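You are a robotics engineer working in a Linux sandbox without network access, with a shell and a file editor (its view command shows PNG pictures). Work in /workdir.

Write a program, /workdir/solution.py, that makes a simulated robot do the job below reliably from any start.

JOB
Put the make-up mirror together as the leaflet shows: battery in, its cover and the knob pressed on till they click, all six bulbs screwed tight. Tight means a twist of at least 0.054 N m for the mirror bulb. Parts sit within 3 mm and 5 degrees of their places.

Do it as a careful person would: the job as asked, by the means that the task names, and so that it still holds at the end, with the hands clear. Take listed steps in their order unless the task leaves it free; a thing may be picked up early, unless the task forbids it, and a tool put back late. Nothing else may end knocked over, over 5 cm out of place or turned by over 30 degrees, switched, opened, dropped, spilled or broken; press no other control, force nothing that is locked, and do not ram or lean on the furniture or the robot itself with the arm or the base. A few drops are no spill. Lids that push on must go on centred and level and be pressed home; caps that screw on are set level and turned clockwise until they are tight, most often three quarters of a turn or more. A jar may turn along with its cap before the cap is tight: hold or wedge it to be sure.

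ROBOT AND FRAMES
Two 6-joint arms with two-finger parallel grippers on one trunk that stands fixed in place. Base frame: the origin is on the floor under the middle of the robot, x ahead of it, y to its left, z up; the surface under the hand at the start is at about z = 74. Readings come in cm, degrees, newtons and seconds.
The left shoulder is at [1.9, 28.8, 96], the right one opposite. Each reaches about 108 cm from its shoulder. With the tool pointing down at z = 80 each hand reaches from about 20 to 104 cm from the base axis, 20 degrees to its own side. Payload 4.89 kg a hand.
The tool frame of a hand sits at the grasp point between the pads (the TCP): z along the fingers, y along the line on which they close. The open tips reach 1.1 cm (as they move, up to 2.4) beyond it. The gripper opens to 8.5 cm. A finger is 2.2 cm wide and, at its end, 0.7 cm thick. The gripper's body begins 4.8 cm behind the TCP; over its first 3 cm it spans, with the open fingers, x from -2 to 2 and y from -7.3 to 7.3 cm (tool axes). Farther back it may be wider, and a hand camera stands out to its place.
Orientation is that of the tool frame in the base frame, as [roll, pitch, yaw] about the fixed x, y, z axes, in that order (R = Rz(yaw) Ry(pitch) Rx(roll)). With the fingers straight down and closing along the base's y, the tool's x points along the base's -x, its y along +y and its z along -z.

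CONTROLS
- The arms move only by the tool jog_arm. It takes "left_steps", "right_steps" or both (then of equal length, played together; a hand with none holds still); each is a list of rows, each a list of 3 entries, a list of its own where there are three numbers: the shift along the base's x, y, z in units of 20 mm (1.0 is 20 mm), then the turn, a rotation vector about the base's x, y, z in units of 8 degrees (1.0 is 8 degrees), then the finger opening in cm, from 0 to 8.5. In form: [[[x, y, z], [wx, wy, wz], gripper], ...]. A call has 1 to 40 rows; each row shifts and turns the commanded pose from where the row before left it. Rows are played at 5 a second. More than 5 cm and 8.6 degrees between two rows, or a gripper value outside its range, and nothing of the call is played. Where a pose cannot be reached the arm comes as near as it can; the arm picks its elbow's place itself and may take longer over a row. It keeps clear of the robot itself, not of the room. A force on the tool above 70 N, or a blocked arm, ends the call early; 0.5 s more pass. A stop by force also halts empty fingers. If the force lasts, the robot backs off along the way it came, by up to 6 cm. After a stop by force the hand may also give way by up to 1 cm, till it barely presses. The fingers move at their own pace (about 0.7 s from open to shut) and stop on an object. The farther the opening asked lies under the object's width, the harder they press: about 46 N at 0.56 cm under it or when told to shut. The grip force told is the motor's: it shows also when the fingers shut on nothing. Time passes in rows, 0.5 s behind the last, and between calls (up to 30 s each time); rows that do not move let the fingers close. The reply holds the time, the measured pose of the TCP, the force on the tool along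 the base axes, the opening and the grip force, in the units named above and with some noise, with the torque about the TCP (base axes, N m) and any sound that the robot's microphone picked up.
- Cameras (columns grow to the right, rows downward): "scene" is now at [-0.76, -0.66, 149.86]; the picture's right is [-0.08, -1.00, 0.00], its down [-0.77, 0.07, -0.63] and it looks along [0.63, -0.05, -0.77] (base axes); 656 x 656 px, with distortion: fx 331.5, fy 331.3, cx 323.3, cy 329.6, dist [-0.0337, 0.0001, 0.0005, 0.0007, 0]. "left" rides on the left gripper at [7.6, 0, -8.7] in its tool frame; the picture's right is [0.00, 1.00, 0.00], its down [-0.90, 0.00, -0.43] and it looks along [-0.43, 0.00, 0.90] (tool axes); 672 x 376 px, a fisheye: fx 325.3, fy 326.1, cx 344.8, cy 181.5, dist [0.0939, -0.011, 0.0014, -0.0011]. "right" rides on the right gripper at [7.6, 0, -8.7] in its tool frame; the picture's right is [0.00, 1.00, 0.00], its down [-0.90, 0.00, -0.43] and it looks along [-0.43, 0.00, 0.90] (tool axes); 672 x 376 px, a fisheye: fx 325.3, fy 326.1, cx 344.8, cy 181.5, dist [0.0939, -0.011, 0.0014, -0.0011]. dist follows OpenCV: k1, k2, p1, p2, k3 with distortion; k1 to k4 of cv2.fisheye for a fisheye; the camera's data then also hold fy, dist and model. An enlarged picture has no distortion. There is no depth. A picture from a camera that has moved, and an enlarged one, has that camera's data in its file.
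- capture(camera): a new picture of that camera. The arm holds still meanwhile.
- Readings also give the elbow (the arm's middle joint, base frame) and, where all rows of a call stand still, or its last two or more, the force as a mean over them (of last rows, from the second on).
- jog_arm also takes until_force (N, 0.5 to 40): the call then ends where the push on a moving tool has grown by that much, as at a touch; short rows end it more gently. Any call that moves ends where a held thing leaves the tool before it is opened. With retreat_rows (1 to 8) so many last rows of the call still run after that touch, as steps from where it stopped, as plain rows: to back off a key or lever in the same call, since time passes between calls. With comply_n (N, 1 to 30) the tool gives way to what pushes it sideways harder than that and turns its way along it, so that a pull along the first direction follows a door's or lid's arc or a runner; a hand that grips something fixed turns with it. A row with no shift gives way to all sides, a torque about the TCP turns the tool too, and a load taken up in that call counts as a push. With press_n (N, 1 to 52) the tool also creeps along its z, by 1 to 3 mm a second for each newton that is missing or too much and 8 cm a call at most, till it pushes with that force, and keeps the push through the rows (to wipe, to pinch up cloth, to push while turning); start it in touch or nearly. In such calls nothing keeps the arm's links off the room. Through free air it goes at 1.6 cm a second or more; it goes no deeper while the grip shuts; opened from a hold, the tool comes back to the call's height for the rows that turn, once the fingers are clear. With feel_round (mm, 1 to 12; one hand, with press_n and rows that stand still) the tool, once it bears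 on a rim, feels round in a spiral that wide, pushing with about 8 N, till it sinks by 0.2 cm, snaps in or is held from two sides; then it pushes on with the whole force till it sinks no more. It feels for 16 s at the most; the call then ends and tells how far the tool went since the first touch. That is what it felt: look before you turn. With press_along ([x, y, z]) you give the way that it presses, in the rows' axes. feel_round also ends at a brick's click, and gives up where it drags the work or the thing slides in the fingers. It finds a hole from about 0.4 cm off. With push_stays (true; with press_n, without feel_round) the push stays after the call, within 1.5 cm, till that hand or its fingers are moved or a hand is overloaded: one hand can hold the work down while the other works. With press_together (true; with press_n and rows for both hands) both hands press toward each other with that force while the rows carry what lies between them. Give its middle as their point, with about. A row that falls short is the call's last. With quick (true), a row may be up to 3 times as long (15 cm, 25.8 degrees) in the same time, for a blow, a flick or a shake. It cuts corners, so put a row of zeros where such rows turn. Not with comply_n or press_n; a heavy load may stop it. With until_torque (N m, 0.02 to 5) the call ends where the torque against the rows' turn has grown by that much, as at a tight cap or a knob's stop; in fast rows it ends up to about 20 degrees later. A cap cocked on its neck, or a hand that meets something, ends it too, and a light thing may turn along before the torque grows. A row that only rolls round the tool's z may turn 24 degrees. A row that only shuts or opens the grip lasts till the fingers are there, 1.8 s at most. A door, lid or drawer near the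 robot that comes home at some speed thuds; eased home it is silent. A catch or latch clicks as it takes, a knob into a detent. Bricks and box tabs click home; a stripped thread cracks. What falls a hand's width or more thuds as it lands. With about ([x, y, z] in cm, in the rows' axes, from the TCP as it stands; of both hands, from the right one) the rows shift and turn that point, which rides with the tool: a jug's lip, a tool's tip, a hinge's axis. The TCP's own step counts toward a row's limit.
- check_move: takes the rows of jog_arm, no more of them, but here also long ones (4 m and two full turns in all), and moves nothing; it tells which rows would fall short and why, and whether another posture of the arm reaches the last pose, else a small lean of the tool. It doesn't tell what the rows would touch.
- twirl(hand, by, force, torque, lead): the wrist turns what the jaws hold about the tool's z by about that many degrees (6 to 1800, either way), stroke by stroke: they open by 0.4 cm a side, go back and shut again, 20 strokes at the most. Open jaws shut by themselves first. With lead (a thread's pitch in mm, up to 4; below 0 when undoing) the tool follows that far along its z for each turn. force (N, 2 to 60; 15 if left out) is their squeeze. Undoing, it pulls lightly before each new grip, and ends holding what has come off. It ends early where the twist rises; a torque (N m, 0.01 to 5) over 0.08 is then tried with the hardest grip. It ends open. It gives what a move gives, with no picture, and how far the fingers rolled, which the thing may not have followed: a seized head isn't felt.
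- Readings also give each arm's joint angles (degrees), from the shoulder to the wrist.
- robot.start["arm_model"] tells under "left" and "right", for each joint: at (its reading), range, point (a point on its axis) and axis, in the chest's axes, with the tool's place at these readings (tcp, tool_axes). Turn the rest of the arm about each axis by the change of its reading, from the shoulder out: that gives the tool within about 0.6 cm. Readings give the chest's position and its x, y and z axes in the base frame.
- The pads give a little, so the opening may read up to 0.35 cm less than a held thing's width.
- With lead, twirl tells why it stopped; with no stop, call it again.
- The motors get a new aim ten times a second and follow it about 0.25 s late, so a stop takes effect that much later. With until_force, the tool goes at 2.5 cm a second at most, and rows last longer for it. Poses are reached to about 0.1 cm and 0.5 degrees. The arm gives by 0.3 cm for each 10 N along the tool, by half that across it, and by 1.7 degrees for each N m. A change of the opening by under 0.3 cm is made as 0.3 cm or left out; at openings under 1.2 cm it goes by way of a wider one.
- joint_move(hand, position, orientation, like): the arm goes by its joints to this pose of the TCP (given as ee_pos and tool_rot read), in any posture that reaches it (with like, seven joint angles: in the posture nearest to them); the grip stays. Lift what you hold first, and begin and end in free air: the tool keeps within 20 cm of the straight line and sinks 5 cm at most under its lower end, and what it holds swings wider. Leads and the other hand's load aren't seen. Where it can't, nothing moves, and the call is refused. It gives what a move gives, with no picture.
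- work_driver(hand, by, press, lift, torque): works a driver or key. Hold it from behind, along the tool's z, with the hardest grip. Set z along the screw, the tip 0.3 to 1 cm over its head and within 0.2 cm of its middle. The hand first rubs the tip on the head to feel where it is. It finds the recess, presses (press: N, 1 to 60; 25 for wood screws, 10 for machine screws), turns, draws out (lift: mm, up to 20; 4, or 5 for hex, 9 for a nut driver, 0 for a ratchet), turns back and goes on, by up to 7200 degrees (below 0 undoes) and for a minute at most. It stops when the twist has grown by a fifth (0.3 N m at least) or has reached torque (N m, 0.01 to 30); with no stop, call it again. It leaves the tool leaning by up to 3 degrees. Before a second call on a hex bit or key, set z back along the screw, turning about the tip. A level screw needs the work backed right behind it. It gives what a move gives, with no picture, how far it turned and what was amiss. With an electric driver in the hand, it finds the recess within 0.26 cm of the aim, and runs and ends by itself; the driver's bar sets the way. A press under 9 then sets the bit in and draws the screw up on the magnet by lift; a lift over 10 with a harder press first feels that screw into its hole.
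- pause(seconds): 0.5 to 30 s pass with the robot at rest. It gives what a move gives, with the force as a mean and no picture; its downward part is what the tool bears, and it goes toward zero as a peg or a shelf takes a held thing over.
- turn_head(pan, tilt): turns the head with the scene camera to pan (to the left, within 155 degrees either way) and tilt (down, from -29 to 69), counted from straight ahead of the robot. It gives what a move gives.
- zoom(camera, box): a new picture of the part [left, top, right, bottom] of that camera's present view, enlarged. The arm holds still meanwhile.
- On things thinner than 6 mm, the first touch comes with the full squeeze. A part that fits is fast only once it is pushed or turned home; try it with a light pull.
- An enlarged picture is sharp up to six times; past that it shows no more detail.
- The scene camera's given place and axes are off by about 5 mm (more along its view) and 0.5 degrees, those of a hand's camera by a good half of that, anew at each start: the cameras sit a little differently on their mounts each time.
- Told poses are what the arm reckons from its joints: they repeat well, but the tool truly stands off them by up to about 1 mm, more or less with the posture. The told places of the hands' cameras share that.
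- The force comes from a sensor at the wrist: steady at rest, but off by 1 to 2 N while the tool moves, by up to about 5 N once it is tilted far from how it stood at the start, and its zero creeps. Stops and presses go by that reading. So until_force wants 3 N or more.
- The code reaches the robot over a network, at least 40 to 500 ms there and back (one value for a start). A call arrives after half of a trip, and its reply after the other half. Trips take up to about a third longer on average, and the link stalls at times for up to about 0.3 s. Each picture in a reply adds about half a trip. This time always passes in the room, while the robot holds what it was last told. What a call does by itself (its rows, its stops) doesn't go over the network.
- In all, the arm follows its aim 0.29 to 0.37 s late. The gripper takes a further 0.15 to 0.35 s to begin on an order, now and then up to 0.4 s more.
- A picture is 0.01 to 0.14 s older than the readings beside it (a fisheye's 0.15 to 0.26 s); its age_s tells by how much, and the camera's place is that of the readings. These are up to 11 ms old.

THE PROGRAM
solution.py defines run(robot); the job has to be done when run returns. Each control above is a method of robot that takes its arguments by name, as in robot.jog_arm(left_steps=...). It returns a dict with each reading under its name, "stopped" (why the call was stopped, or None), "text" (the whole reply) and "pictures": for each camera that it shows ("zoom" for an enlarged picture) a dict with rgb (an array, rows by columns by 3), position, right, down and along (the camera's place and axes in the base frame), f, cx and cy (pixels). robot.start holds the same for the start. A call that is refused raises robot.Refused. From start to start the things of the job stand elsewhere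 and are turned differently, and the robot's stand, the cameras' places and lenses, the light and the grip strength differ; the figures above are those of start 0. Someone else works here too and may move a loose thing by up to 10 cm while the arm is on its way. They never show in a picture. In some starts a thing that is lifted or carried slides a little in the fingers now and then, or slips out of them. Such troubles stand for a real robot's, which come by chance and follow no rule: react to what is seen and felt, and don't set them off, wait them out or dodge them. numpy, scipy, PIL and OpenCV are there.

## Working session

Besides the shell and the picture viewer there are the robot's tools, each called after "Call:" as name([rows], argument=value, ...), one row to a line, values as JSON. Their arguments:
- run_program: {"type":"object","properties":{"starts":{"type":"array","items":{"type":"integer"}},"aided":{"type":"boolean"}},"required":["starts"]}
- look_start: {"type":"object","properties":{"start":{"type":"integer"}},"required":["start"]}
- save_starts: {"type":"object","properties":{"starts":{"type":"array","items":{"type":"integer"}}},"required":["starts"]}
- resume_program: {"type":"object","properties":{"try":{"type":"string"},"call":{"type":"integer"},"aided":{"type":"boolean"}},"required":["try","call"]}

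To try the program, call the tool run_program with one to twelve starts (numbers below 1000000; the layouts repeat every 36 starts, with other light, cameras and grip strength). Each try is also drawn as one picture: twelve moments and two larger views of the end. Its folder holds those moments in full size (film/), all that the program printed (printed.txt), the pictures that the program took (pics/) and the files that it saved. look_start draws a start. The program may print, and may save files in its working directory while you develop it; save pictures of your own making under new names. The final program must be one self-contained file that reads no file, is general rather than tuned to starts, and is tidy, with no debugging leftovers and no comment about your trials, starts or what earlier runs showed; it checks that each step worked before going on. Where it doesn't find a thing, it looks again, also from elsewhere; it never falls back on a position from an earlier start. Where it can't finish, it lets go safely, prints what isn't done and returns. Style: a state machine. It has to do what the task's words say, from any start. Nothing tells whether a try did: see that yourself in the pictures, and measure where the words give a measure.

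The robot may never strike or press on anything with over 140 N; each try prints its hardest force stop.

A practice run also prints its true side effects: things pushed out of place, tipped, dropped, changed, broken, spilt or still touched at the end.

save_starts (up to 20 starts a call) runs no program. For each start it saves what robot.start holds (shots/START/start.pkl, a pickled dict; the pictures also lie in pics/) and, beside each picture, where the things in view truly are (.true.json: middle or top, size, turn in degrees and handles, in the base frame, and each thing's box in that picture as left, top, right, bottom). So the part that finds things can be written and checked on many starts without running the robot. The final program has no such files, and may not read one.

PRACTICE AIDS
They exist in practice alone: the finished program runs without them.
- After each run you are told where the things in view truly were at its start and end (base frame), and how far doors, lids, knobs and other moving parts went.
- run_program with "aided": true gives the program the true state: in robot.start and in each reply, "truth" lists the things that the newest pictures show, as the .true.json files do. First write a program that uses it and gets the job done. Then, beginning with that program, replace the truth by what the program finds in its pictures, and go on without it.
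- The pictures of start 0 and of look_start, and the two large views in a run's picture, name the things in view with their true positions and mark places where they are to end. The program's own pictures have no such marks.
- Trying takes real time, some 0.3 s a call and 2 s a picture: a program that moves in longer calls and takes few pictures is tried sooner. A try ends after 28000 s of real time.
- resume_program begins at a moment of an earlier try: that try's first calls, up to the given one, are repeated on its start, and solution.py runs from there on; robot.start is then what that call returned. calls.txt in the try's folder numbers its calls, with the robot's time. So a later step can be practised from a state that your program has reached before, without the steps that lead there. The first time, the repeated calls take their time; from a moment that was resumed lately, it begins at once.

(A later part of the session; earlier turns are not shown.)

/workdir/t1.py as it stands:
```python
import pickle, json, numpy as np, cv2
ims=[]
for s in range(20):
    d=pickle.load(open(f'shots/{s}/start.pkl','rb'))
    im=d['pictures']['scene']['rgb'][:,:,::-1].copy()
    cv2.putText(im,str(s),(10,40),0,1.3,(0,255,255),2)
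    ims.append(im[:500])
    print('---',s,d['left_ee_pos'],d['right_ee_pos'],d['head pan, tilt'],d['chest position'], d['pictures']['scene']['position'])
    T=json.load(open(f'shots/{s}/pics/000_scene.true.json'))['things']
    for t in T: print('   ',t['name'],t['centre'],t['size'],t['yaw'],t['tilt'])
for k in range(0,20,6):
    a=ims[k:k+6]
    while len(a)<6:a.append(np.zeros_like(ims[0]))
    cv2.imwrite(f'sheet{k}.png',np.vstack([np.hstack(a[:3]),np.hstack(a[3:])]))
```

```bash
cd /workdir; sed -i "s/d\['head pan, tilt'\]/d.get('head pan, tilt')/" t1.py; python3 t1.py; python3 -c "
import pickle
d=pickle.load(open('shots/1/start.pkl','rb'))
print(d.keys()); print(d['text']); print(d['arm_model'])
for k,p in d['pictures'].items(): print(k,{a:(b if a!='rgb' else b.shape) for a,b in p.items()})
"
```

```text
--- 0 [54.6, 12.89, 107.27] [66.68, -29.03, 103.93] [-4.8, 50.6] [-0.02, -0.01, 96.01] [ -0.76  -0.66 149.86]
    mirror battery [73.4, 12.6, 75.8] [6.2, 3.2, 2.0] -20.0 0
    mirror frame [93.7, 23.0, 78.7] [20.0, 30.0, 3.0] -135.0 0
    battery cover [54.2, -5.1, 76.0] [7.7, 4.7, 2.5] 63.0 0
    dimmer knob [55.9, 8.2, 75.3] [2.6, 2.6, 1.7] -31.0 28
    mirror bulb [65.7, -3.1, 76.5] [3.4, 3.4, 5.5] 74.0 90
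    mirror bulb [43.4, -13.9, 75.7] [3.4, 3.4, 5.5] 101.0 90
    mirror bulb [64.8, -18.2, 76.5] [3.4, 3.4, 5.5] 159.0 90
    mirror bulb [79.9, -11.0, 76.5] [3.4, 3.4, 5.5] -134.0 90
    mirror bulb [70.7, -28.5, 75.5] [3.4, 3.4, 5.5] -7.0 69
    mirror bulb [51.7, -28.6, 75.5] [3.4, 3.4, 5.5] -32.0 69
    mirror parts board [77.4, 6.0, 76.0] [72.0, 32.0, 4.0] -135.0 0
    mirror foot [79.6, 2.5, 77.4] [20.0, 13.5, 5.2] -135.0 0
    mirror leaflet [101.0, -12.6, 87.3] [42.0, 19.3, 26.5] -133.0 0
--- 1 [59.21, 24.69, 102.12] [66.99, -25.23, 107.47] None [0.0, -0.0, 96.0] [  9.04 226.64 202.56]
    mirror battery [84.8, 27.1, 75.8] [6.2, 3.2, 2.0] -138.0 0
    mirror frame [104.3, 33.6, 78.7] [20.0, 30.0, 3.0] -135.0 0
    battery cover [57.6, 5.6, 76.0] [7.7, 4.7, 2.5] 140.0 0
    dimmer knob [79.8, 21.4, 75.6] [2.6, 2.6, 1.7] 164.0 0
    mirror bulb [75.5, 8.2, 76.5] [3.4, 3.4, 5.5] 101.0 90
    mirror bulb [69.9, -1.9, 76.5] [3.4, 3.4, 5.5] 23.0 90
    mirror bulb [65.8, -4.6, 76.5] [3.4, 3.4, 5.5] -54.0 90
    mirror bulb [86.5, -6.5, 76.5] [3.4, 3.4, 5.5] -89.0 90
    mirror bulb [59.6, -11.3, 75.7] [3.4, 3.4, 5.5] -82.0 90
    mirror bulb [73.1, -16.3, 76.5] [3.4, 3.4, 5.5] 143.0 90
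    mirror parts board [88.0, 16.6, 76.0] [72.0, 32.0, 4.0] -135.0 0
    mirror foot [90.2, 13.1, 77.4] [20.0, 13.5, 5.2] -135.0 0
--- 2 [53.96, 15.16, 107.94] [65.74, -45.41, 100.74] [10.1, 57.7] [-0.02, 0.01, 95.98] [ -1.6    1.25 148.93]
    mirror battery [31.9, 1.5, 75.8] [6.2, 3.2, 2.0] -114.0 0
    mirror frame [45.0, 37.5, 78.7] [20.0, 30.0, 3.0] -90.0 0
    battery cover [40.5, -13.5, 76.0] [7.7, 4.7, 2.5] -105.0 0
    dimmer knob [32.7, 10.8, 75.6] [2.6, 2.6, 1.7] -179.0 0
    mirror bulb [33.1, -10.0, 76.5] [3.4, 3.4, 5.5] -108.0 90
    mirror bulb [36.9, -21.5, 76.5] [3.4, 3.4, 5.5] 30.0 90
    mirror bulb [52.9, -12.0, 76.5] [3.4, 3.4, 5.5] -7.0 90
    mirror bulb [60.7, 4.2, 76.5] [3.4, 3.4, 5.5] -62.0 93
    mirror bulb [58.8, -12.0, 76.5] [3.4, 3.4, 5.5] 113.0 90
    mirror bulb [60.0, -20.5, 76.5] [3.4, 3.4, 5.5] -106.0 90
    mirror foot [49.5, 13.0, 77.4] [20.0, 13.5, 5.2] -90.0 0
    mirror leaflet [75.8, 13.5, 87.3] [42.0, 19.3, 26.5] -91.0 0
    mirror parts board [45.5, 14.0, 76.0] [72.0, 32.0, 4.0] -90.0 0
--- 3 [68.45, 34.41, 102.9] [61.52, -14.38, 104.77] [6.3, 40.5] [0.01, -0.01, 95.99] [8.0000e-02 9.6000e-01 1.5133e+02]
    mirror battery [70.9, 25.9, 75.8] [6.2, 3.2, 2.0] 101.0 0
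    mirror frame [97.2, 40.6, 78.7] [20.0, 30.0, 3.0] -135.0 0
    battery cover [74.6, -22.8, 75.2] [7.7, 4.7, 2.5] 129.0 0
    dimmer knob [77.9, 30.8, 75.6] [2.6, 2.6, 1.7] 89.0 0
    mirror bulb [67.9, 12.5, 76.6] [3.4, 3.4, 5.5] 153.0 95
    mirror bulb [84.8, -13.8, 75.7] [3.4, 3.4, 5.5] -42.0 90
    mirror bulb [56.5, -4.0, 75.7] [3.4, 3.4, 5.5] 171.0 92
    mirror bulb [96.1, 19.7, 76.5] [3.4, 3.4, 5.5] 80.0 90
    mirror bulb [56.9, 12.4, 76.5] [3.4, 3.4, 5.5] 32.0 90
    mirror bulb [55.1, 3.3, 76.5] [3.4, 3.4, 5.5] 140.0 90
    mirror parts board [81.0, 23.7, 76.0] [72.0, 32.0, 4.0] -135.0 0
    mirror foot [83.1, 20.1, 77.4] [20.0, 13.5, 5.2] -135.0 0
--- 4 [68.36, 32.01, 106.56] [65.57, -29.49, 107.9] [7.2, 52.0] [-0.01, 0.01, 96.01] [ -0.94   0.98 149.66]
    mirror battery [73.6, 24.2, 75.8] [6.2, 3.2, 2.0] 80.0 0
    mirror frame [97.2, 33.6, 78.7] [20.0, 30.0, 3.0] -135.0 0
    battery cover [57.1, 6.5, 76.0] [7.7, 4.7, 2.5] 147.0 0
    dimmer knob [58.9, 18.3, 75.3] [2.6, 2.6, 1.7] 143.0 27
    mirror bulb [68.3, 1.6, 76.6] [3.4, 3.4, 5.5] 180.0 96
    mirror bulb [49.4, -6.0, 75.7] [3.4, 3.4, 5.5] 32.0 90
    mirror bulb [73.9, -11.2, 76.3] [3.4, 3.4, 5.5] -106.0 69
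    mirror bulb [75.8, 0.8, 76.5] [3.4, 3.4, 5.5] 55.0 90
    mirror bulb [59.6, -15.4, 75.7] [3.4, 3.4, 5.5] -51.0 90
    mirror bulb [54.7, -10.8, 75.7] [3.4, 3.4, 5.5] -57.0 90
    mirror parts board [81.0, 16.6, 76.0] [72.0, 32.0, 4.0] -135.0 0
    mirror foot [83.1, 13.1, 77.4] [20.0, 13.5, 5.2] -135.0 0
--- 5 [62.4, 23.31, 108.57] [67.78, -31.25, 99.33] None [0.0, 0.0, 96.01] [ -0.84 220.29 203.62]
    mirror battery [54.9, 6.7, 75.7] [6.2, 3.2, 2.0] 102.0 13
    mirror frame [97.2, 26.5, 78.7] [20.0, 30.0, 3.0] -135.0 0
    battery cover [65.4, -8.6, 76.0] [7.7, 4.7, 2.5] -47.0 0
    dimmer knob [76.4, 22.3, 75.6] [2.6, 2.6, 1.7] -92.0 0
    mirror bulb [60.4, 2.9, 76.5] [3.4, 3.4, 5.5] 105.0 90
    mirror bulb [52.6, -15.4, 75.7] [3.4, 3.4, 5.5] -45.0 90
    mirror bulb [40.6, -10.8, 75.5] [3.4, 3.4, 5.5] -9.0 69
    mirror bulb [90.2, -8.5, 75.7] [3.4, 3.4, 5.5] -56.0 90
    mirror bulb [72.7, -23.9, 75.7] [3.4, 3.4, 5.5] 16.0 90
    mirror bulb [62.2, -23.9, 75.7] [3.4, 3.4, 5.5] -53.0 91
    mirror parts board [81.0, 9.5, 76.0] [72.0, 32.0, 4.0] -135.0 0
    mirror foot [83.1, 6.0, 77.4] [20.0, 13.5, 5.2] -135.0 0
    mirror leaflet [102.2, -12.2, 87.3] [42.0, 19.3, 26.5] -136.0 0
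--- 6 [67.59, 33.3, 99.3] [63.25, -23.1, 99.39] [15.7, 60.6] [0.0, -0.0, 96.02] [ -2.08   1.83 148.58]
    mirror battery [32.5, 4.6, 75.8] [6.2, 3.2, 2.0] -80.0 0
    mirror frame [40.0, 42.5, 78.7] [20.0, 30.0, 3.0] -90.0 0
    battery cover [26.4, -8.4, 76.0] [7.7, 4.7, 2.5] -177.0 0
    dimmer knob [29.9, 36.4, 75.6] [2.6, 2.6, 1.7] -20.0 0
    mirror bulb [26.7, 10.0, 76.5] [3.4, 3.4, 5.5] 62.0 90
    mirror bulb [48.6, -5.8, 76.5] [3.4, 3.4, 5.5] -7.0 90
    mirror bulb [39.8, -6.0, 76.5] [3.4, 3.4, 5.5] 27.0 90
    mirror bulb [53.5, 3.5, 76.5] [3.4, 3.4, 5.5] -13.0 90
    mirror bulb [30.7, -25.9, 75.7] [3.4, 3.4, 5.5] 46.0 90
    mirror bulb [58.2, -17.0, 75.7] [3.4, 3.4, 5.5] 56.0 90
    mirror leaflet [68.6, 13.4, 87.3] [42.0, 19.3, 26.5] -88.0 0
    mirror foot [44.5, 18.0, 77.4] [20.0, 13.5, 5.2] -90.0 0
    mirror parts board [40.5, 19.0, 76.0] [72.0, 32.0, 4.0] -90.0 0
--- 7 [49.73, 25.85, 105.38] [56.83, -24.36, 100.25] None [0.01, 0.0, 96.01] [ -4.56 221.72 220.8 ]
    mirror battery [57.7, 17.6, 75.6] [6.2, 3.2, 2.0] -161.0 12
    mirror frame [97.2, 33.6, 78.7] [20.0, 30.0, 3.0] -135.0 0
    battery cover [71.2, -18.9, 75.8] [7.7, 4.7, 2.5] -75.0 7
    dimmer knob [74.1, 18.2, 75.6] [2.6, 2.6, 1.7] 179.0 0
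    mirror bulb [75.0, 28.2, 76.5] [3.4, 3.4, 5.5] 66.0 90
    mirror bulb [56.9, -3.9, 76.5] [3.4, 3.4, 5.5] 67.0 90
    mirror bulb [48.5, -3.5, 75.7] [3.4, 3.4, 5.5] 169.0 91
    mirror bulb [76.6, -8.5, 76.5] [3.4, 3.4, 5.5] -73.0 90
    mirror bulb [67.1, -10.4, 76.7] [3.4, 3.4, 5.5] 64.0 97
    mirror bulb [53.9, -9.7, 75.7] [3.4, 3.4, 5.5] 58.0 90
--- 8 [59.02, 17.44, 104.31] [57.34, -23.38, 103.27] None [0.01, 0.0, 96.01] [ -3.83 225.35 201.06]
    mirror battery [58.5, -0.9, 75.8] [6.2, 3.2, 2.0] 76.0 0
    mirror frame [93.7, 30.0, 78.7] [20.0, 30.0, 3.0] -135.0 0
    battery cover [47.1, -4.1, 76.0] [7.7, 4.7, 2.5] -136.0 0
    dimmer knob [78.1, 22.4, 75.6] [2.6, 2.6, 1.7] 54.0 0
    mirror bulb [62.8, 14.3, 76.5] [3.4, 3.4, 5.5] -70.0 90
    mirror bulb [71.9, -24.5, 75.7] [3.4, 3.4, 5.5] -172.0 90
    mirror bulb [61.1, -10.0, 76.3] [3.4, 3.4, 5.5] 22.0 69
    mirror bulb [68.5, -4.0, 76.5] [3.4, 3.4, 5.5] -60.0 90
    mirror bulb [78.4, -23.8, 75.7] [3.4, 3.4, 5.5] 146.0 90
    mirror bulb [57.9, -18.1, 76.5] [3.4, 3.4, 5.5] 136.0 90
    mirror parts board [77.4, 13.1, 76.0] [72.0, 32.0, 4.0] -135.0 0
    mirror foot [79.6, 9.5, 77.4] [20.0, 13.5, 5.2] -135.0 0
--- 9 [52.4, 19.84, 109.49] [50.78, -23.72, 107.01] None [0.0, 0.01, 96.03] [-155.67 -287.34  214.32]
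    mirror battery [39.1, 19.9, 75.8] [6.2, 3.2, 2.0] 152.0 0
    mirror frame [50.0, 42.5, 78.7] [20.0, 30.0, 3.0] -90.0 0
    battery cover [69.1, -17.0, 75.7] [7.7, 4.7, 2.5] -47.0 6
    dimmer knob [45.4, -1.9, 75.6] [2.6, 2.6, 1.7] -100.0 0
    mirror bulb [46.1, 3.5, 76.5] [3.4, 3.4, 5.5] -41.0 90
    mirror bulb [49.9, -17.9, 75.7] [3.4, 3.4, 5.5] 7.0 92
    mirror bulb [56.4, -19.4, 75.7] [3.4, 3.4, 5.5] 95.0 90
    mirror bulb [64.3, 27.0, 76.5] [3.4, 3.4, 5.5] -106.0 90
    mirror bulb [74.9, -12.0, 75.7] [3.4, 3.4, 5.5] 138.0 90
    mirror bulb [36.7, -23.0, 75.7] [3.4, 3.4, 5.5] 32.0 90
    mirror foot [54.5, 18.0, 77.4] [20.0, 13.5, 5.2] -90.0 0
    mirror parts board [50.5, 19.0, 76.0] [72.0, 32.0, 4.0] -90.0 0
    mirror leaflet [79.5, 23.4, 87.3] [42.0, 19.3, 26.5] -90.0 0
--- 10 [53.49, 26.01, 100.91] [59.86, -28.18, 104.12] [2.3, 56.9] [-0.0, -0.0, 96.0] [ -1.41   0.29 149.03]
    mirror battery [72.2, 22.5, 75.8] [6.2, 3.2, 2.0] 111.0 0
    mirror frame [97.2, 26.5, 78.7] [20.0, 30.0, 3.0] -135.0 0
    battery cover [47.6, -9.8, 75.9] [7.7, 4.7, 2.5] -70.0 10
    dimmer knob [63.6, 2.5, 75.6] [2.6, 2.6, 1.7] 123.0 0
    mirror bulb [67.1, 18.1, 76.5] [3.4, 3.4, 5.5] 93.0 90
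    mirror bulb [57.4, -1.1, 76.5] [3.4, 3.4, 5.5] 55.0 90
    mirror bulb [70.4, -21.0, 76.5] [3.4, 3.4, 5.5] 73.0 90
    mirror bulb [74.9, -16.8, 76.5] [3.4, 3.4, 5.5] 74.0 90
    mirror bulb [71.9, -34.4, 75.7] [3.4, 3.4, 5.5] 118.0 90
    mirror bulb [53.0, -18.8, 75.7] [3.4, 3.4, 5.5] -71.0 90
    mirror parts board [81.0, 9.5, 76.0] [72.0, 32.0, 4.0] -135.0 0
    mirror foot [83.1, 6.0, 77.4] [20.0, 13.5, 5.2] -135.0 0
--- 11 [41.19, 49.92, 105.38] [55.98, 3.53, 104.13] [43.0, 52.3] [-0.0, 0.0, 95.99] [ -2.97   5.25 149.63]
    mirror battery [35.5, 55.6, 75.8] [6.2, 3.2, 2.0] -134.0 0
    mirror frame [50.0, 77.5, 78.7] [20.0, 30.0, 3.0] -90.0 0
    battery cover [38.3, 17.2, 75.9] [7.7, 4.7, 2.5] -28.0 10
    dimmer knob [43.6, 52.4, 75.6] [2.6, 2.6, 1.7] -132.0 0
    mirror bulb [46.8, 36.6, 76.5] [3.4, 3.4, 5.5] 14.0 90
    mirror bulb [46.6, 19.7, 76.5] [3.4, 3.4, 5.5] -92.0 90
    mirror bulb [56.5, 22.4, 76.5] [3.4, 3.4, 5.5] 141.0 90
    mirror bulb [65.0, 47.7, 76.5] [3.4, 3.4, 5.5] -39.0 90
    mirror bulb [56.0, 28.3, 76.5] [3.4, 3.4, 5.5] -72.0 90
    mirror bulb [44.0, 27.0, 76.5] [3.4, 3.4, 5.5] -108.0 90
    mirror foot [54.5, 53.0, 77.4] [20.0, 13.5, 5.2] -90.0 0
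    mirror parts board [50.5, 54.0, 76.0] [72.0, 32.0, 4.0] -90.0 0
--- 12 [61.35, 16.78, 103.15] [61.29, -22.04, 101.37] [4.6, 40.8] [0.0, 0.02, 96.01] [9.0000e-02 7.1000e-01 1.5128e+02]
    mirror battery [60.7, 2.2, 75.8] [6.2, 3.2, 2.0] 91.0 0
    mirror frame [97.2, 26.5, 78.7] [20.0, 30.0, 3.0] -135.0 0
    battery cover [56.6, -6.2, 76.0] [7.7, 4.7, 2.5] 168.0 0
    dimmer knob [50.6, 2.7, 75.4] [2.6, 2.6, 1.7] -179.0 32
    mirror bulb [69.2, 8.6, 76.5] [3.4, 3.4, 5.5] -85.0 90
    mirror bulb [43.7, -19.1, 75.7] [3.4, 3.4, 5.5] 20.0 90
    mirror bulb [62.9, -11.6, 76.5] [3.4, 3.4, 5.5] -84.0 90
    mirror bulb [87.4, -10.4, 75.7] [3.4, 3.4, 5.5] -8.0 90
    mirror bulb [71.4, -14.9, 77.8] [3.4, 3.4, 5.5] -135.0 0
    mirror bulb [59.0, -29.0, 75.5] [3.4, 3.4, 5.5] 103.0 69
    mirror parts board [81.0, 9.5, 76.0] [72.0, 32.0, 4.0] -135.0 0
    mirror foot [83.1, 6.0, 77.4] [20.0, 13.5, 5.2] -135.0 0
--- 13 [47.73, 63.93, 104.52] [46.88, 7.09, 106.13] [39.3, 49.9] [0.01, -0.01, 96.01] [ -2.46   5.03 149.95]
    mirror battery [38.4, 42.4, 75.8] [6.2, 3.2, 2.0] -18.0 0
    mirror frame [45.0, 82.5, 78.7] [20.0, 30.0, 3.0] -90.0 0
    battery cover [33.0, 34.2, 76.0] [7.7, 4.7, 2.5] -15.0 0
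    dimmer knob [29.7, 63.2, 75.6] [2.6, 2.6, 1.7] -103.0 0
    mirror bulb [36.8, 55.7, 76.5] [3.4, 3.4, 5.5] -39.0 90
    mirror bulb [38.1, 23.5, 76.5] [3.4, 3.4, 5.5] 27.0 90
    mirror bulb [63.4, 29.3, 75.7] [3.4, 3.4, 5.5] 163.0 90
    mirror bulb [62.5, 36.3, 75.7] [3.4, 3.4, 5.5] -24.0 91
    mirror bulb [59.3, 19.3, 75.5] [3.4, 3.4, 5.5] -91.0 69
    mirror bulb [48.2, 11.3, 75.5] [3.4, 3.4, 5.5] 179.0 69
    mirror foot [49.5, 58.0, 77.4] [20.0, 13.5, 5.2] -90.0 0
    mirror parts board [45.5, 59.0, 76.0] [72.0, 32.0, 4.0] -90.0 0
    mirror leaflet [74.9, 68.9, 87.3] [42.0, 19.3, 26.5] -90.0 0
--- 14 [41.13, 49.93, 108.57] [56.04, 1.75, 102.93] [41.6, 50.7] [-0.01, -0.01, 95.99] [ -2.72   5.23 149.85]
    mirror battery [38.1, 48.7, 75.8] [6.2, 3.2, 2.0] 138.0 0
    mirror frame [45.0, 82.5, 78.7] [20.0, 30.0, 3.0] -90.0 0
    battery cover [33.0, 34.4, 76.0] [7.7, 4.7, 2.5] 14.0 0
    dimmer knob [37.8, 64.0, 75.6] [2.6, 2.6, 1.7] -84.0 0
    mirror bulb [33.7, 57.4, 76.5] [3.4, 3.4, 5.5] 118.0 90
    mirror bulb [52.9, 30.2, 76.5] [3.4, 3.4, 5.5] 114.0 90
    mirror bulb [40.5, 22.1, 75.7] [3.4, 3.4, 5.5] -114.0 91
    mirror bulb [53.0, 39.2, 76.5] [3.4, 3.4, 5.5] 67.0 90
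    mirror bulb [49.9, 20.3, 75.5] [3.4, 3.4, 5.5] -79.0 69
    mirror bulb [72.0, 25.2, 75.7] [3.4, 3.4, 5.5] 153.0 90
    mirror foot [49.5, 58.0, 77.4] [20.0, 13.5, 5.2] -90.0 0
    mirror parts board [45.5, 59.0, 76.0] [72.0, 32.0, 4.0] -90.0 0
    mirror leaflet [75.4, 61.1, 87.3] [42.0, 19.3, 26.5] -93.0 0
--- 15 [69.86, 34.09, 99.22] [58.67, -17.42, 103.62] [3.8, 50.0] [-0.0, 0.0, 95.99] [ -0.69   0.52 149.94]
    mirror battery [79.8, 27.0, 75.8] [6.2, 3.2, 2.0] 54.0 0
    mirror frame [104.3, 33.6, 78.7] [20.0, 30.0, 3.0] -135.0 0
    battery cover [73.3, -22.9, 75.2] [7.7, 4.7, 2.5] -33.0 0
    dimmer knob [84.4, 21.3, 75.6] [2.6, 2.6, 1.7] 85.0 0
    mirror bulb [85.3, 31.6, 76.5] [3.4, 3.4, 5.5] 65.0 90
    mirror bulb [52.7, -9.5, 75.5] [3.4, 3.4, 5.5] -14.0 69
    mirror bulb [61.6, -23.0, 75.7] [3.4, 3.4, 5.5] -129.0 90
    mirror bulb [88.5, -6.9, 75.7] [3.4, 3.4, 5.5] -115.0 92
    mirror bulb [72.4, -9.2, 76.5] [3.4, 3.4, 5.5] -153.0 90
    mirror bulb [63.2, -11.9, 75.7] [3.4, 3.4, 5.5] 130.0 90
    mirror parts board [88.0, 16.6, 76.0] [72.0, 32.0, 4.0] -135.0 0
    mirror foot [90.2, 13.1, 77.4] [20.0, 13.5, 5.2] -135.0 0
--- 16 [53.21, 17.51, 107.76] [67.35, -31.76, 107.66] [-4.3, 49.4] [0.0, -0.01, 96.0] [ -0.64  -0.6  150.02]
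    mirror battery [75.2, 22.0, 75.8] [6.2, 3.2, 2.0] 131.0 0
    mirror frame [93.7, 23.0, 78.7] [20.0, 30.0, 3.0] -135.0 0
    battery cover [70.8, -27.0, 75.7] [7.7, 4.7, 2.5] 32.0 8
    dimmer knob [59.7, -4.7, 75.6] [2.6, 2.6, 1.7] 106.0 0
    mirror bulb [56.5, -0.7, 76.5] [3.4, 3.4, 5.5] 19.0 90
    mirror bulb [49.9, -4.5, 76.5] [3.4, 3.4, 5.5] -163.0 90
    mirror bulb [53.6, -22.3, 75.7] [3.4, 3.4, 5.5] -41.0 92
    mirror bulb [76.9, -19.8, 75.8] [3.4, 3.4, 5.5] -32.0 65
    mirror bulb [66.3, -21.5, 76.5] [3.4, 3.4, 5.5] 29.0 90
    mirror bulb [51.1, -10.5, 76.5] [3.4, 3.4, 5.5] 119.0 90
    mirror parts board [77.4, 6.0, 76.0] [72.0, 32.0, 4.0] -135.0 0
    mirror leaflet [98.6, -15.2, 87.3] [42.0, 19.3, 26.5] -135.0 0
    mirror foot [79.6, 2.5, 77.4] [20.0, 13.5, 5.2] -135.0 0
--- 17 [62.68, 26.64, 105.65] [63.48, -26.4, 103.35] [13.2, 60.9] [0.02, -0.01, 96.0] [ -2.05   1.54 148.54]
    mirror battery [31.4, 10.0, 75.8] [6.2, 3.2, 2.0] -106.0 0
    mirror frame [40.0, 42.5, 78.7] [20.0, 30.0, 3.0] -90.0 0
    battery cover [35.2, -7.4, 76.0] [7.7, 4.7, 2.5] -159.0 0
    dimmer knob [28.1, 17.6, 75.6] [2.6, 2.6, 1.7] -147.0 0
    mirror bulb [41.0, 5.0, 76.5] [3.4, 3.4, 5.5] 27.0 90
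    mirror bulb [58.9, -7.2, 75.7] [3.4, 3.4, 5.5] 45.0 90
    mirror bulb [36.2, -18.9, 75.7] [3.4, 3.4, 5.5] -130.0 90
    mirror bulb [54.6, 0.4, 76.5] [3.4, 3.4, 5.5] 163.0 90
    mirror bulb [48.9, -19.0, 75.5] [3.4, 3.4, 5.5] -66.0 69
    mirror bulb [29.0, -28.3, 75.5] [3.4, 3.4, 5.5] 120.0 69
    mirror leaflet [69.2, 28.1, 87.3] [42.0, 19.3, 26.5] -87.0 0
    mirror foot [44.5, 18.0, 77.4] [20.0, 13.5, 5.2] -90.0 0
    mirror parts board [40.5, 19.0, 76.0] [72.0, 32.0, 4.0] -90.0 0
--- 18 [66.91, 36.81, 102.81] [61.73, -17.13, 106.79] [8.5, 43.8] [-0.0, -0.01, 95.99] [ -0.22   1.26 150.82]
    mirror battery [72.8, 20.5, 75.8] [6.2, 3.2, 2.0] 150.0 0
    mirror frame [97.2, 33.6, 78.7] [20.0, 30.0, 3.0] -135.0 0
    battery cover [56.4, 0.9, 76.0] [7.7, 4.7, 2.5] -139.0 0
    dimmer knob [73.9, 28.5, 75.6] [2.6, 2.6, 1.7] 7.0 0
    mirror bulb [64.4, 13.3, 76.5] [3.4, 3.4, 5.5] -82.0 90
    mirror bulb [62.8, -15.1, 76.5] [3.4, 3.4, 5.5] 102.0 90
    mirror bulb [62.2, -4.0, 76.5] [3.4, 3.4, 5.5] 82.0 90
    mirror bulb [92.5, 7.2, 76.5] [3.4, 3.4, 5.5] 81.0 90
    mirror bulb [57.6, -8.5, 76.5] [3.4, 3.4, 5.5] 27.0 90
    mirror bulb [70.6, -18.3, 75.7] [3.4, 3.4, 5.5] 82.0 90
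    mirror parts board [81.0, 16.6, 76.0] [72.0, 32.0, 4.0] -135.0 0
    mirror foot [83.1, 13.1, 77.4] [20.0, 13.5, 5.2] -135.0 0
--- 19 [67.5, 28.58, 100.46] [67.24, -33.78, 99.79] [-13.7, 46.3] [-0.01, 0.0, 96.01] [ -0.57  -1.96 150.46]
    mirror battery [80.4, 16.7, 75.8] [6.2, 3.2, 2.0] -82.0 0
    mirror frame [97.2, 19.4, 78.7] [20.0, 30.0, 3.0] -135.0 0
    battery cover [47.1, -18.1, 75.8] [7.7, 4.7, 2.5] -11.0 7
    dimmer knob [74.2, 5.0, 75.6] [2.6, 2.6, 1.7] -178.0 0
    mirror bulb [62.7, 7.5, 76.5] [3.4, 3.4, 5.5] 56.0 88
    mirror bulb [60.9, -35.3, 75.5] [3.4, 3.4, 5.5] -164.0 70
    mirror bulb [62.6, -19.2, 76.5] [3.4, 3.4, 5.5] -113.0 90
    mirror bulb [94.7, -4.1, 76.5] [3.4, 3.4, 5.5] 143.0 90
    mirror bulb [56.0, -7.3, 76.5] [3.4, 3.4, 5.5] 113.0 90
    mirror bulb [58.7, -24.9, 76.5] [3.4, 3.4, 5.5] 69.0 90
    mirror parts board [81.0, 2.5, 76.0] [72.0, 32.0, 4.0] -135.0 0
    mirror leaflet [100.5, -20.1, 87.3] [42.0, 19.3, 26.5] -135.0 0
    mirror foot [83.1, -1.1, 77.4] [20.0, 13.5, 5.2] -135.0 0
dict_keys(['stopped', 'text', 'clock', 'left_ee_pos', 'left_tool_rot', 'left_ft_force', 'left_wrist_torque', 'left_opening', 'left_gripper_force', 'left_joint angles', 'left_elbow', 'right_ee_pos', 'right_tool_rot', 'right_ft_force', 'right_wrist_torque', 'right_opening', 'right_gripper_force', 'right_joint angles', 'right_elbow', 'chest position', 'chest axes', 'pictures', 'arm_model'])
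clock: 0.0
left_ee_pos: [59.21, 24.69, 102.12]
left_tool_rot: [180.0, 0.0, -180.0]
left_ft_force: [0.0, 0.0, 0.0]
left_wrist_torque: [0.0, 0.0, 0.0]
left_opening: 8.53
left_gripper_force: 0.2
left_joint angles: [4.1, 9.3, 0.0, 97.9, 107.2, 90.0, 4.1]
left_elbow: [12.79, 40.8, 137.9]
right_ee_pos: [66.99, -25.23, 107.47]
right_tool_rot: [179.9, 0.1, 180.0]
right_ft_force: [0.0, 0.0, 0.0]
right_wrist_torque: [0.0, 0.0, 0.0]
right_opening: 8.53
right_gripper_force: 0.1
right_joint angles: [3.1, 17.6, 0.0, 79.5, 97.3, 89.9, 3.1]
right_elbow: [18.81, -40.59, 136.5]
chest position: [0.0, -0.0, 96.0]
chest axes: [[1.0, -0.0002, 0.0], [0.0002, 1.0, 0.0], [0.0, 0.0, 1.0]]
{'left': {'at': [4.15, 9.32, 0.0, 97.89, 107.22, 89.99, 4.12], 'range': [[-170.0, 170.0], [-95.0, 112.0], [0.0, 0.0], [2.0, 164.0], [-66.0, 273.0], [-170.0, 170.0], [-175.0, 175.0]], 'point': [[6.0, 42.0, 0.0], [5.0, 28.24, 0.0], [5.0, 28.24, 0.0], [12.81, 40.8, 41.94], [50.16, 38.1, 30.34], [49.24, 25.43, 30.34], [59.22, 24.7, 20.34]], 'axis': [[0.0, 0.0, -1.0], [0.0723, 0.9974, 0.0], [0.0, 0.0, 0.0], [0.0723, 0.9974, 0.0], [-0.0723, -0.9974, 0.0], [0.9974, -0.0723, 0.0001], [-0.0001, 0.0002, 1.0]], 'slides': [False, False, False, False, False, False, False], 'tcp': [59.22, 24.7, 6.14], 'tool_axes': [[-1.0, 0.0005, -0.0001], [0.0005, 1.0, -0.0002], [0.0001, -0.0002, -1.0]]}, 'right': {'at': [3.14, 17.6, 0.0, 79.53, 97.26, 89.95, 3.1], 'range': [[-170.0, 170.0], [-95.0, 112.0], [0.0, 0.0], [2.0, 164.0], [-66.0, 273.0], [-170.0, 170.0], [-175.0, 175.0]], 'point': [[6.0, -42.0, 0.0], [5.25, -28.22, 0.0], [5.25, -28.22, 0.0], [18.79, -40.6, 40.51], [57.63, -38.47, 35.65], [56.94, -25.79, 35.65], [66.94, -25.23, 25.67]], 'axis': [[0.0, 0.0, 1.0], [-0.0547, 0.9985, 0.0], [0.0, 0.0, 0.0], [-0.0547, 0.9985, 0.0], [0.0547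, -0.9985, 0.0], [-0.9985, -0.0547, -0.0023], [0.0022, 0.001, -1.0]], 'slides': [False, False, False, False, False, False, False], 'tcp': [66.98, -25.22, 11.47], 'tool_axes': [[-1.0, -0.0007, -0.0022], [-0.0007, 1.0, 0.001], [0.0022, 0.001, -1.0]]}}
scene {'position': array([  9.04, 226.64, 202.56]), 'right': array([-0.9493, -0.3143,  0.    ]), 'down': array([-0.1425,  0.4304, -0.8913]), 'along': array([ 0.2801, -0.8461, -0.4534]), 'f': 853.1, 'cx': 323.3, 'cy': 329.6, 'fy': 852.6, 'dist': array([-0.0337,  0.0001,  0.0005,  0.0007,  0.    ]), 'model': 'radial', 'age_s': 0.084, 'rgb': (656, 656, 3)}
right {'position': array([ 59.39, -25.26, 116.14]), 'right': array([7.e-04, 1.e+00, 5.e-04]), 'down': array([ 9.015e-01, -9.000e-04,  4.327e-01]), 'along': array([ 4.327e-01,  1.000e-04, -9.015e-01]), 'f': 325.3, 'cx': 344.8, 'cy': 181.5, 'fy': 326.1, 'dist': array([ 0.0939, -0.011 ,  0.0014, -0.0011]), 'model': 'fisheye', 'age_s': 0.251, 'rgb': (376, 672, 3)}
left {'position': array([ 51.63,  24.69, 110.76]), 'right': array([ 2.2e-03,  1.0e+00, -2.0e-04]), 'down': array([ 0.9023, -0.0018,  0.4309]), 'along': array([ 0.4309, -0.0012, -0.9023]), 'f': 325.3, 'cx': 344.8, 'cy': 181.5, 'fy': 326.1, 'dist': array([ 0.0939, -0.011 ,  0.0014, -0.0011]), 'model': 'fisheye', 'age_s': 0.155, 'rgb': (376, 672, 3)}
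```

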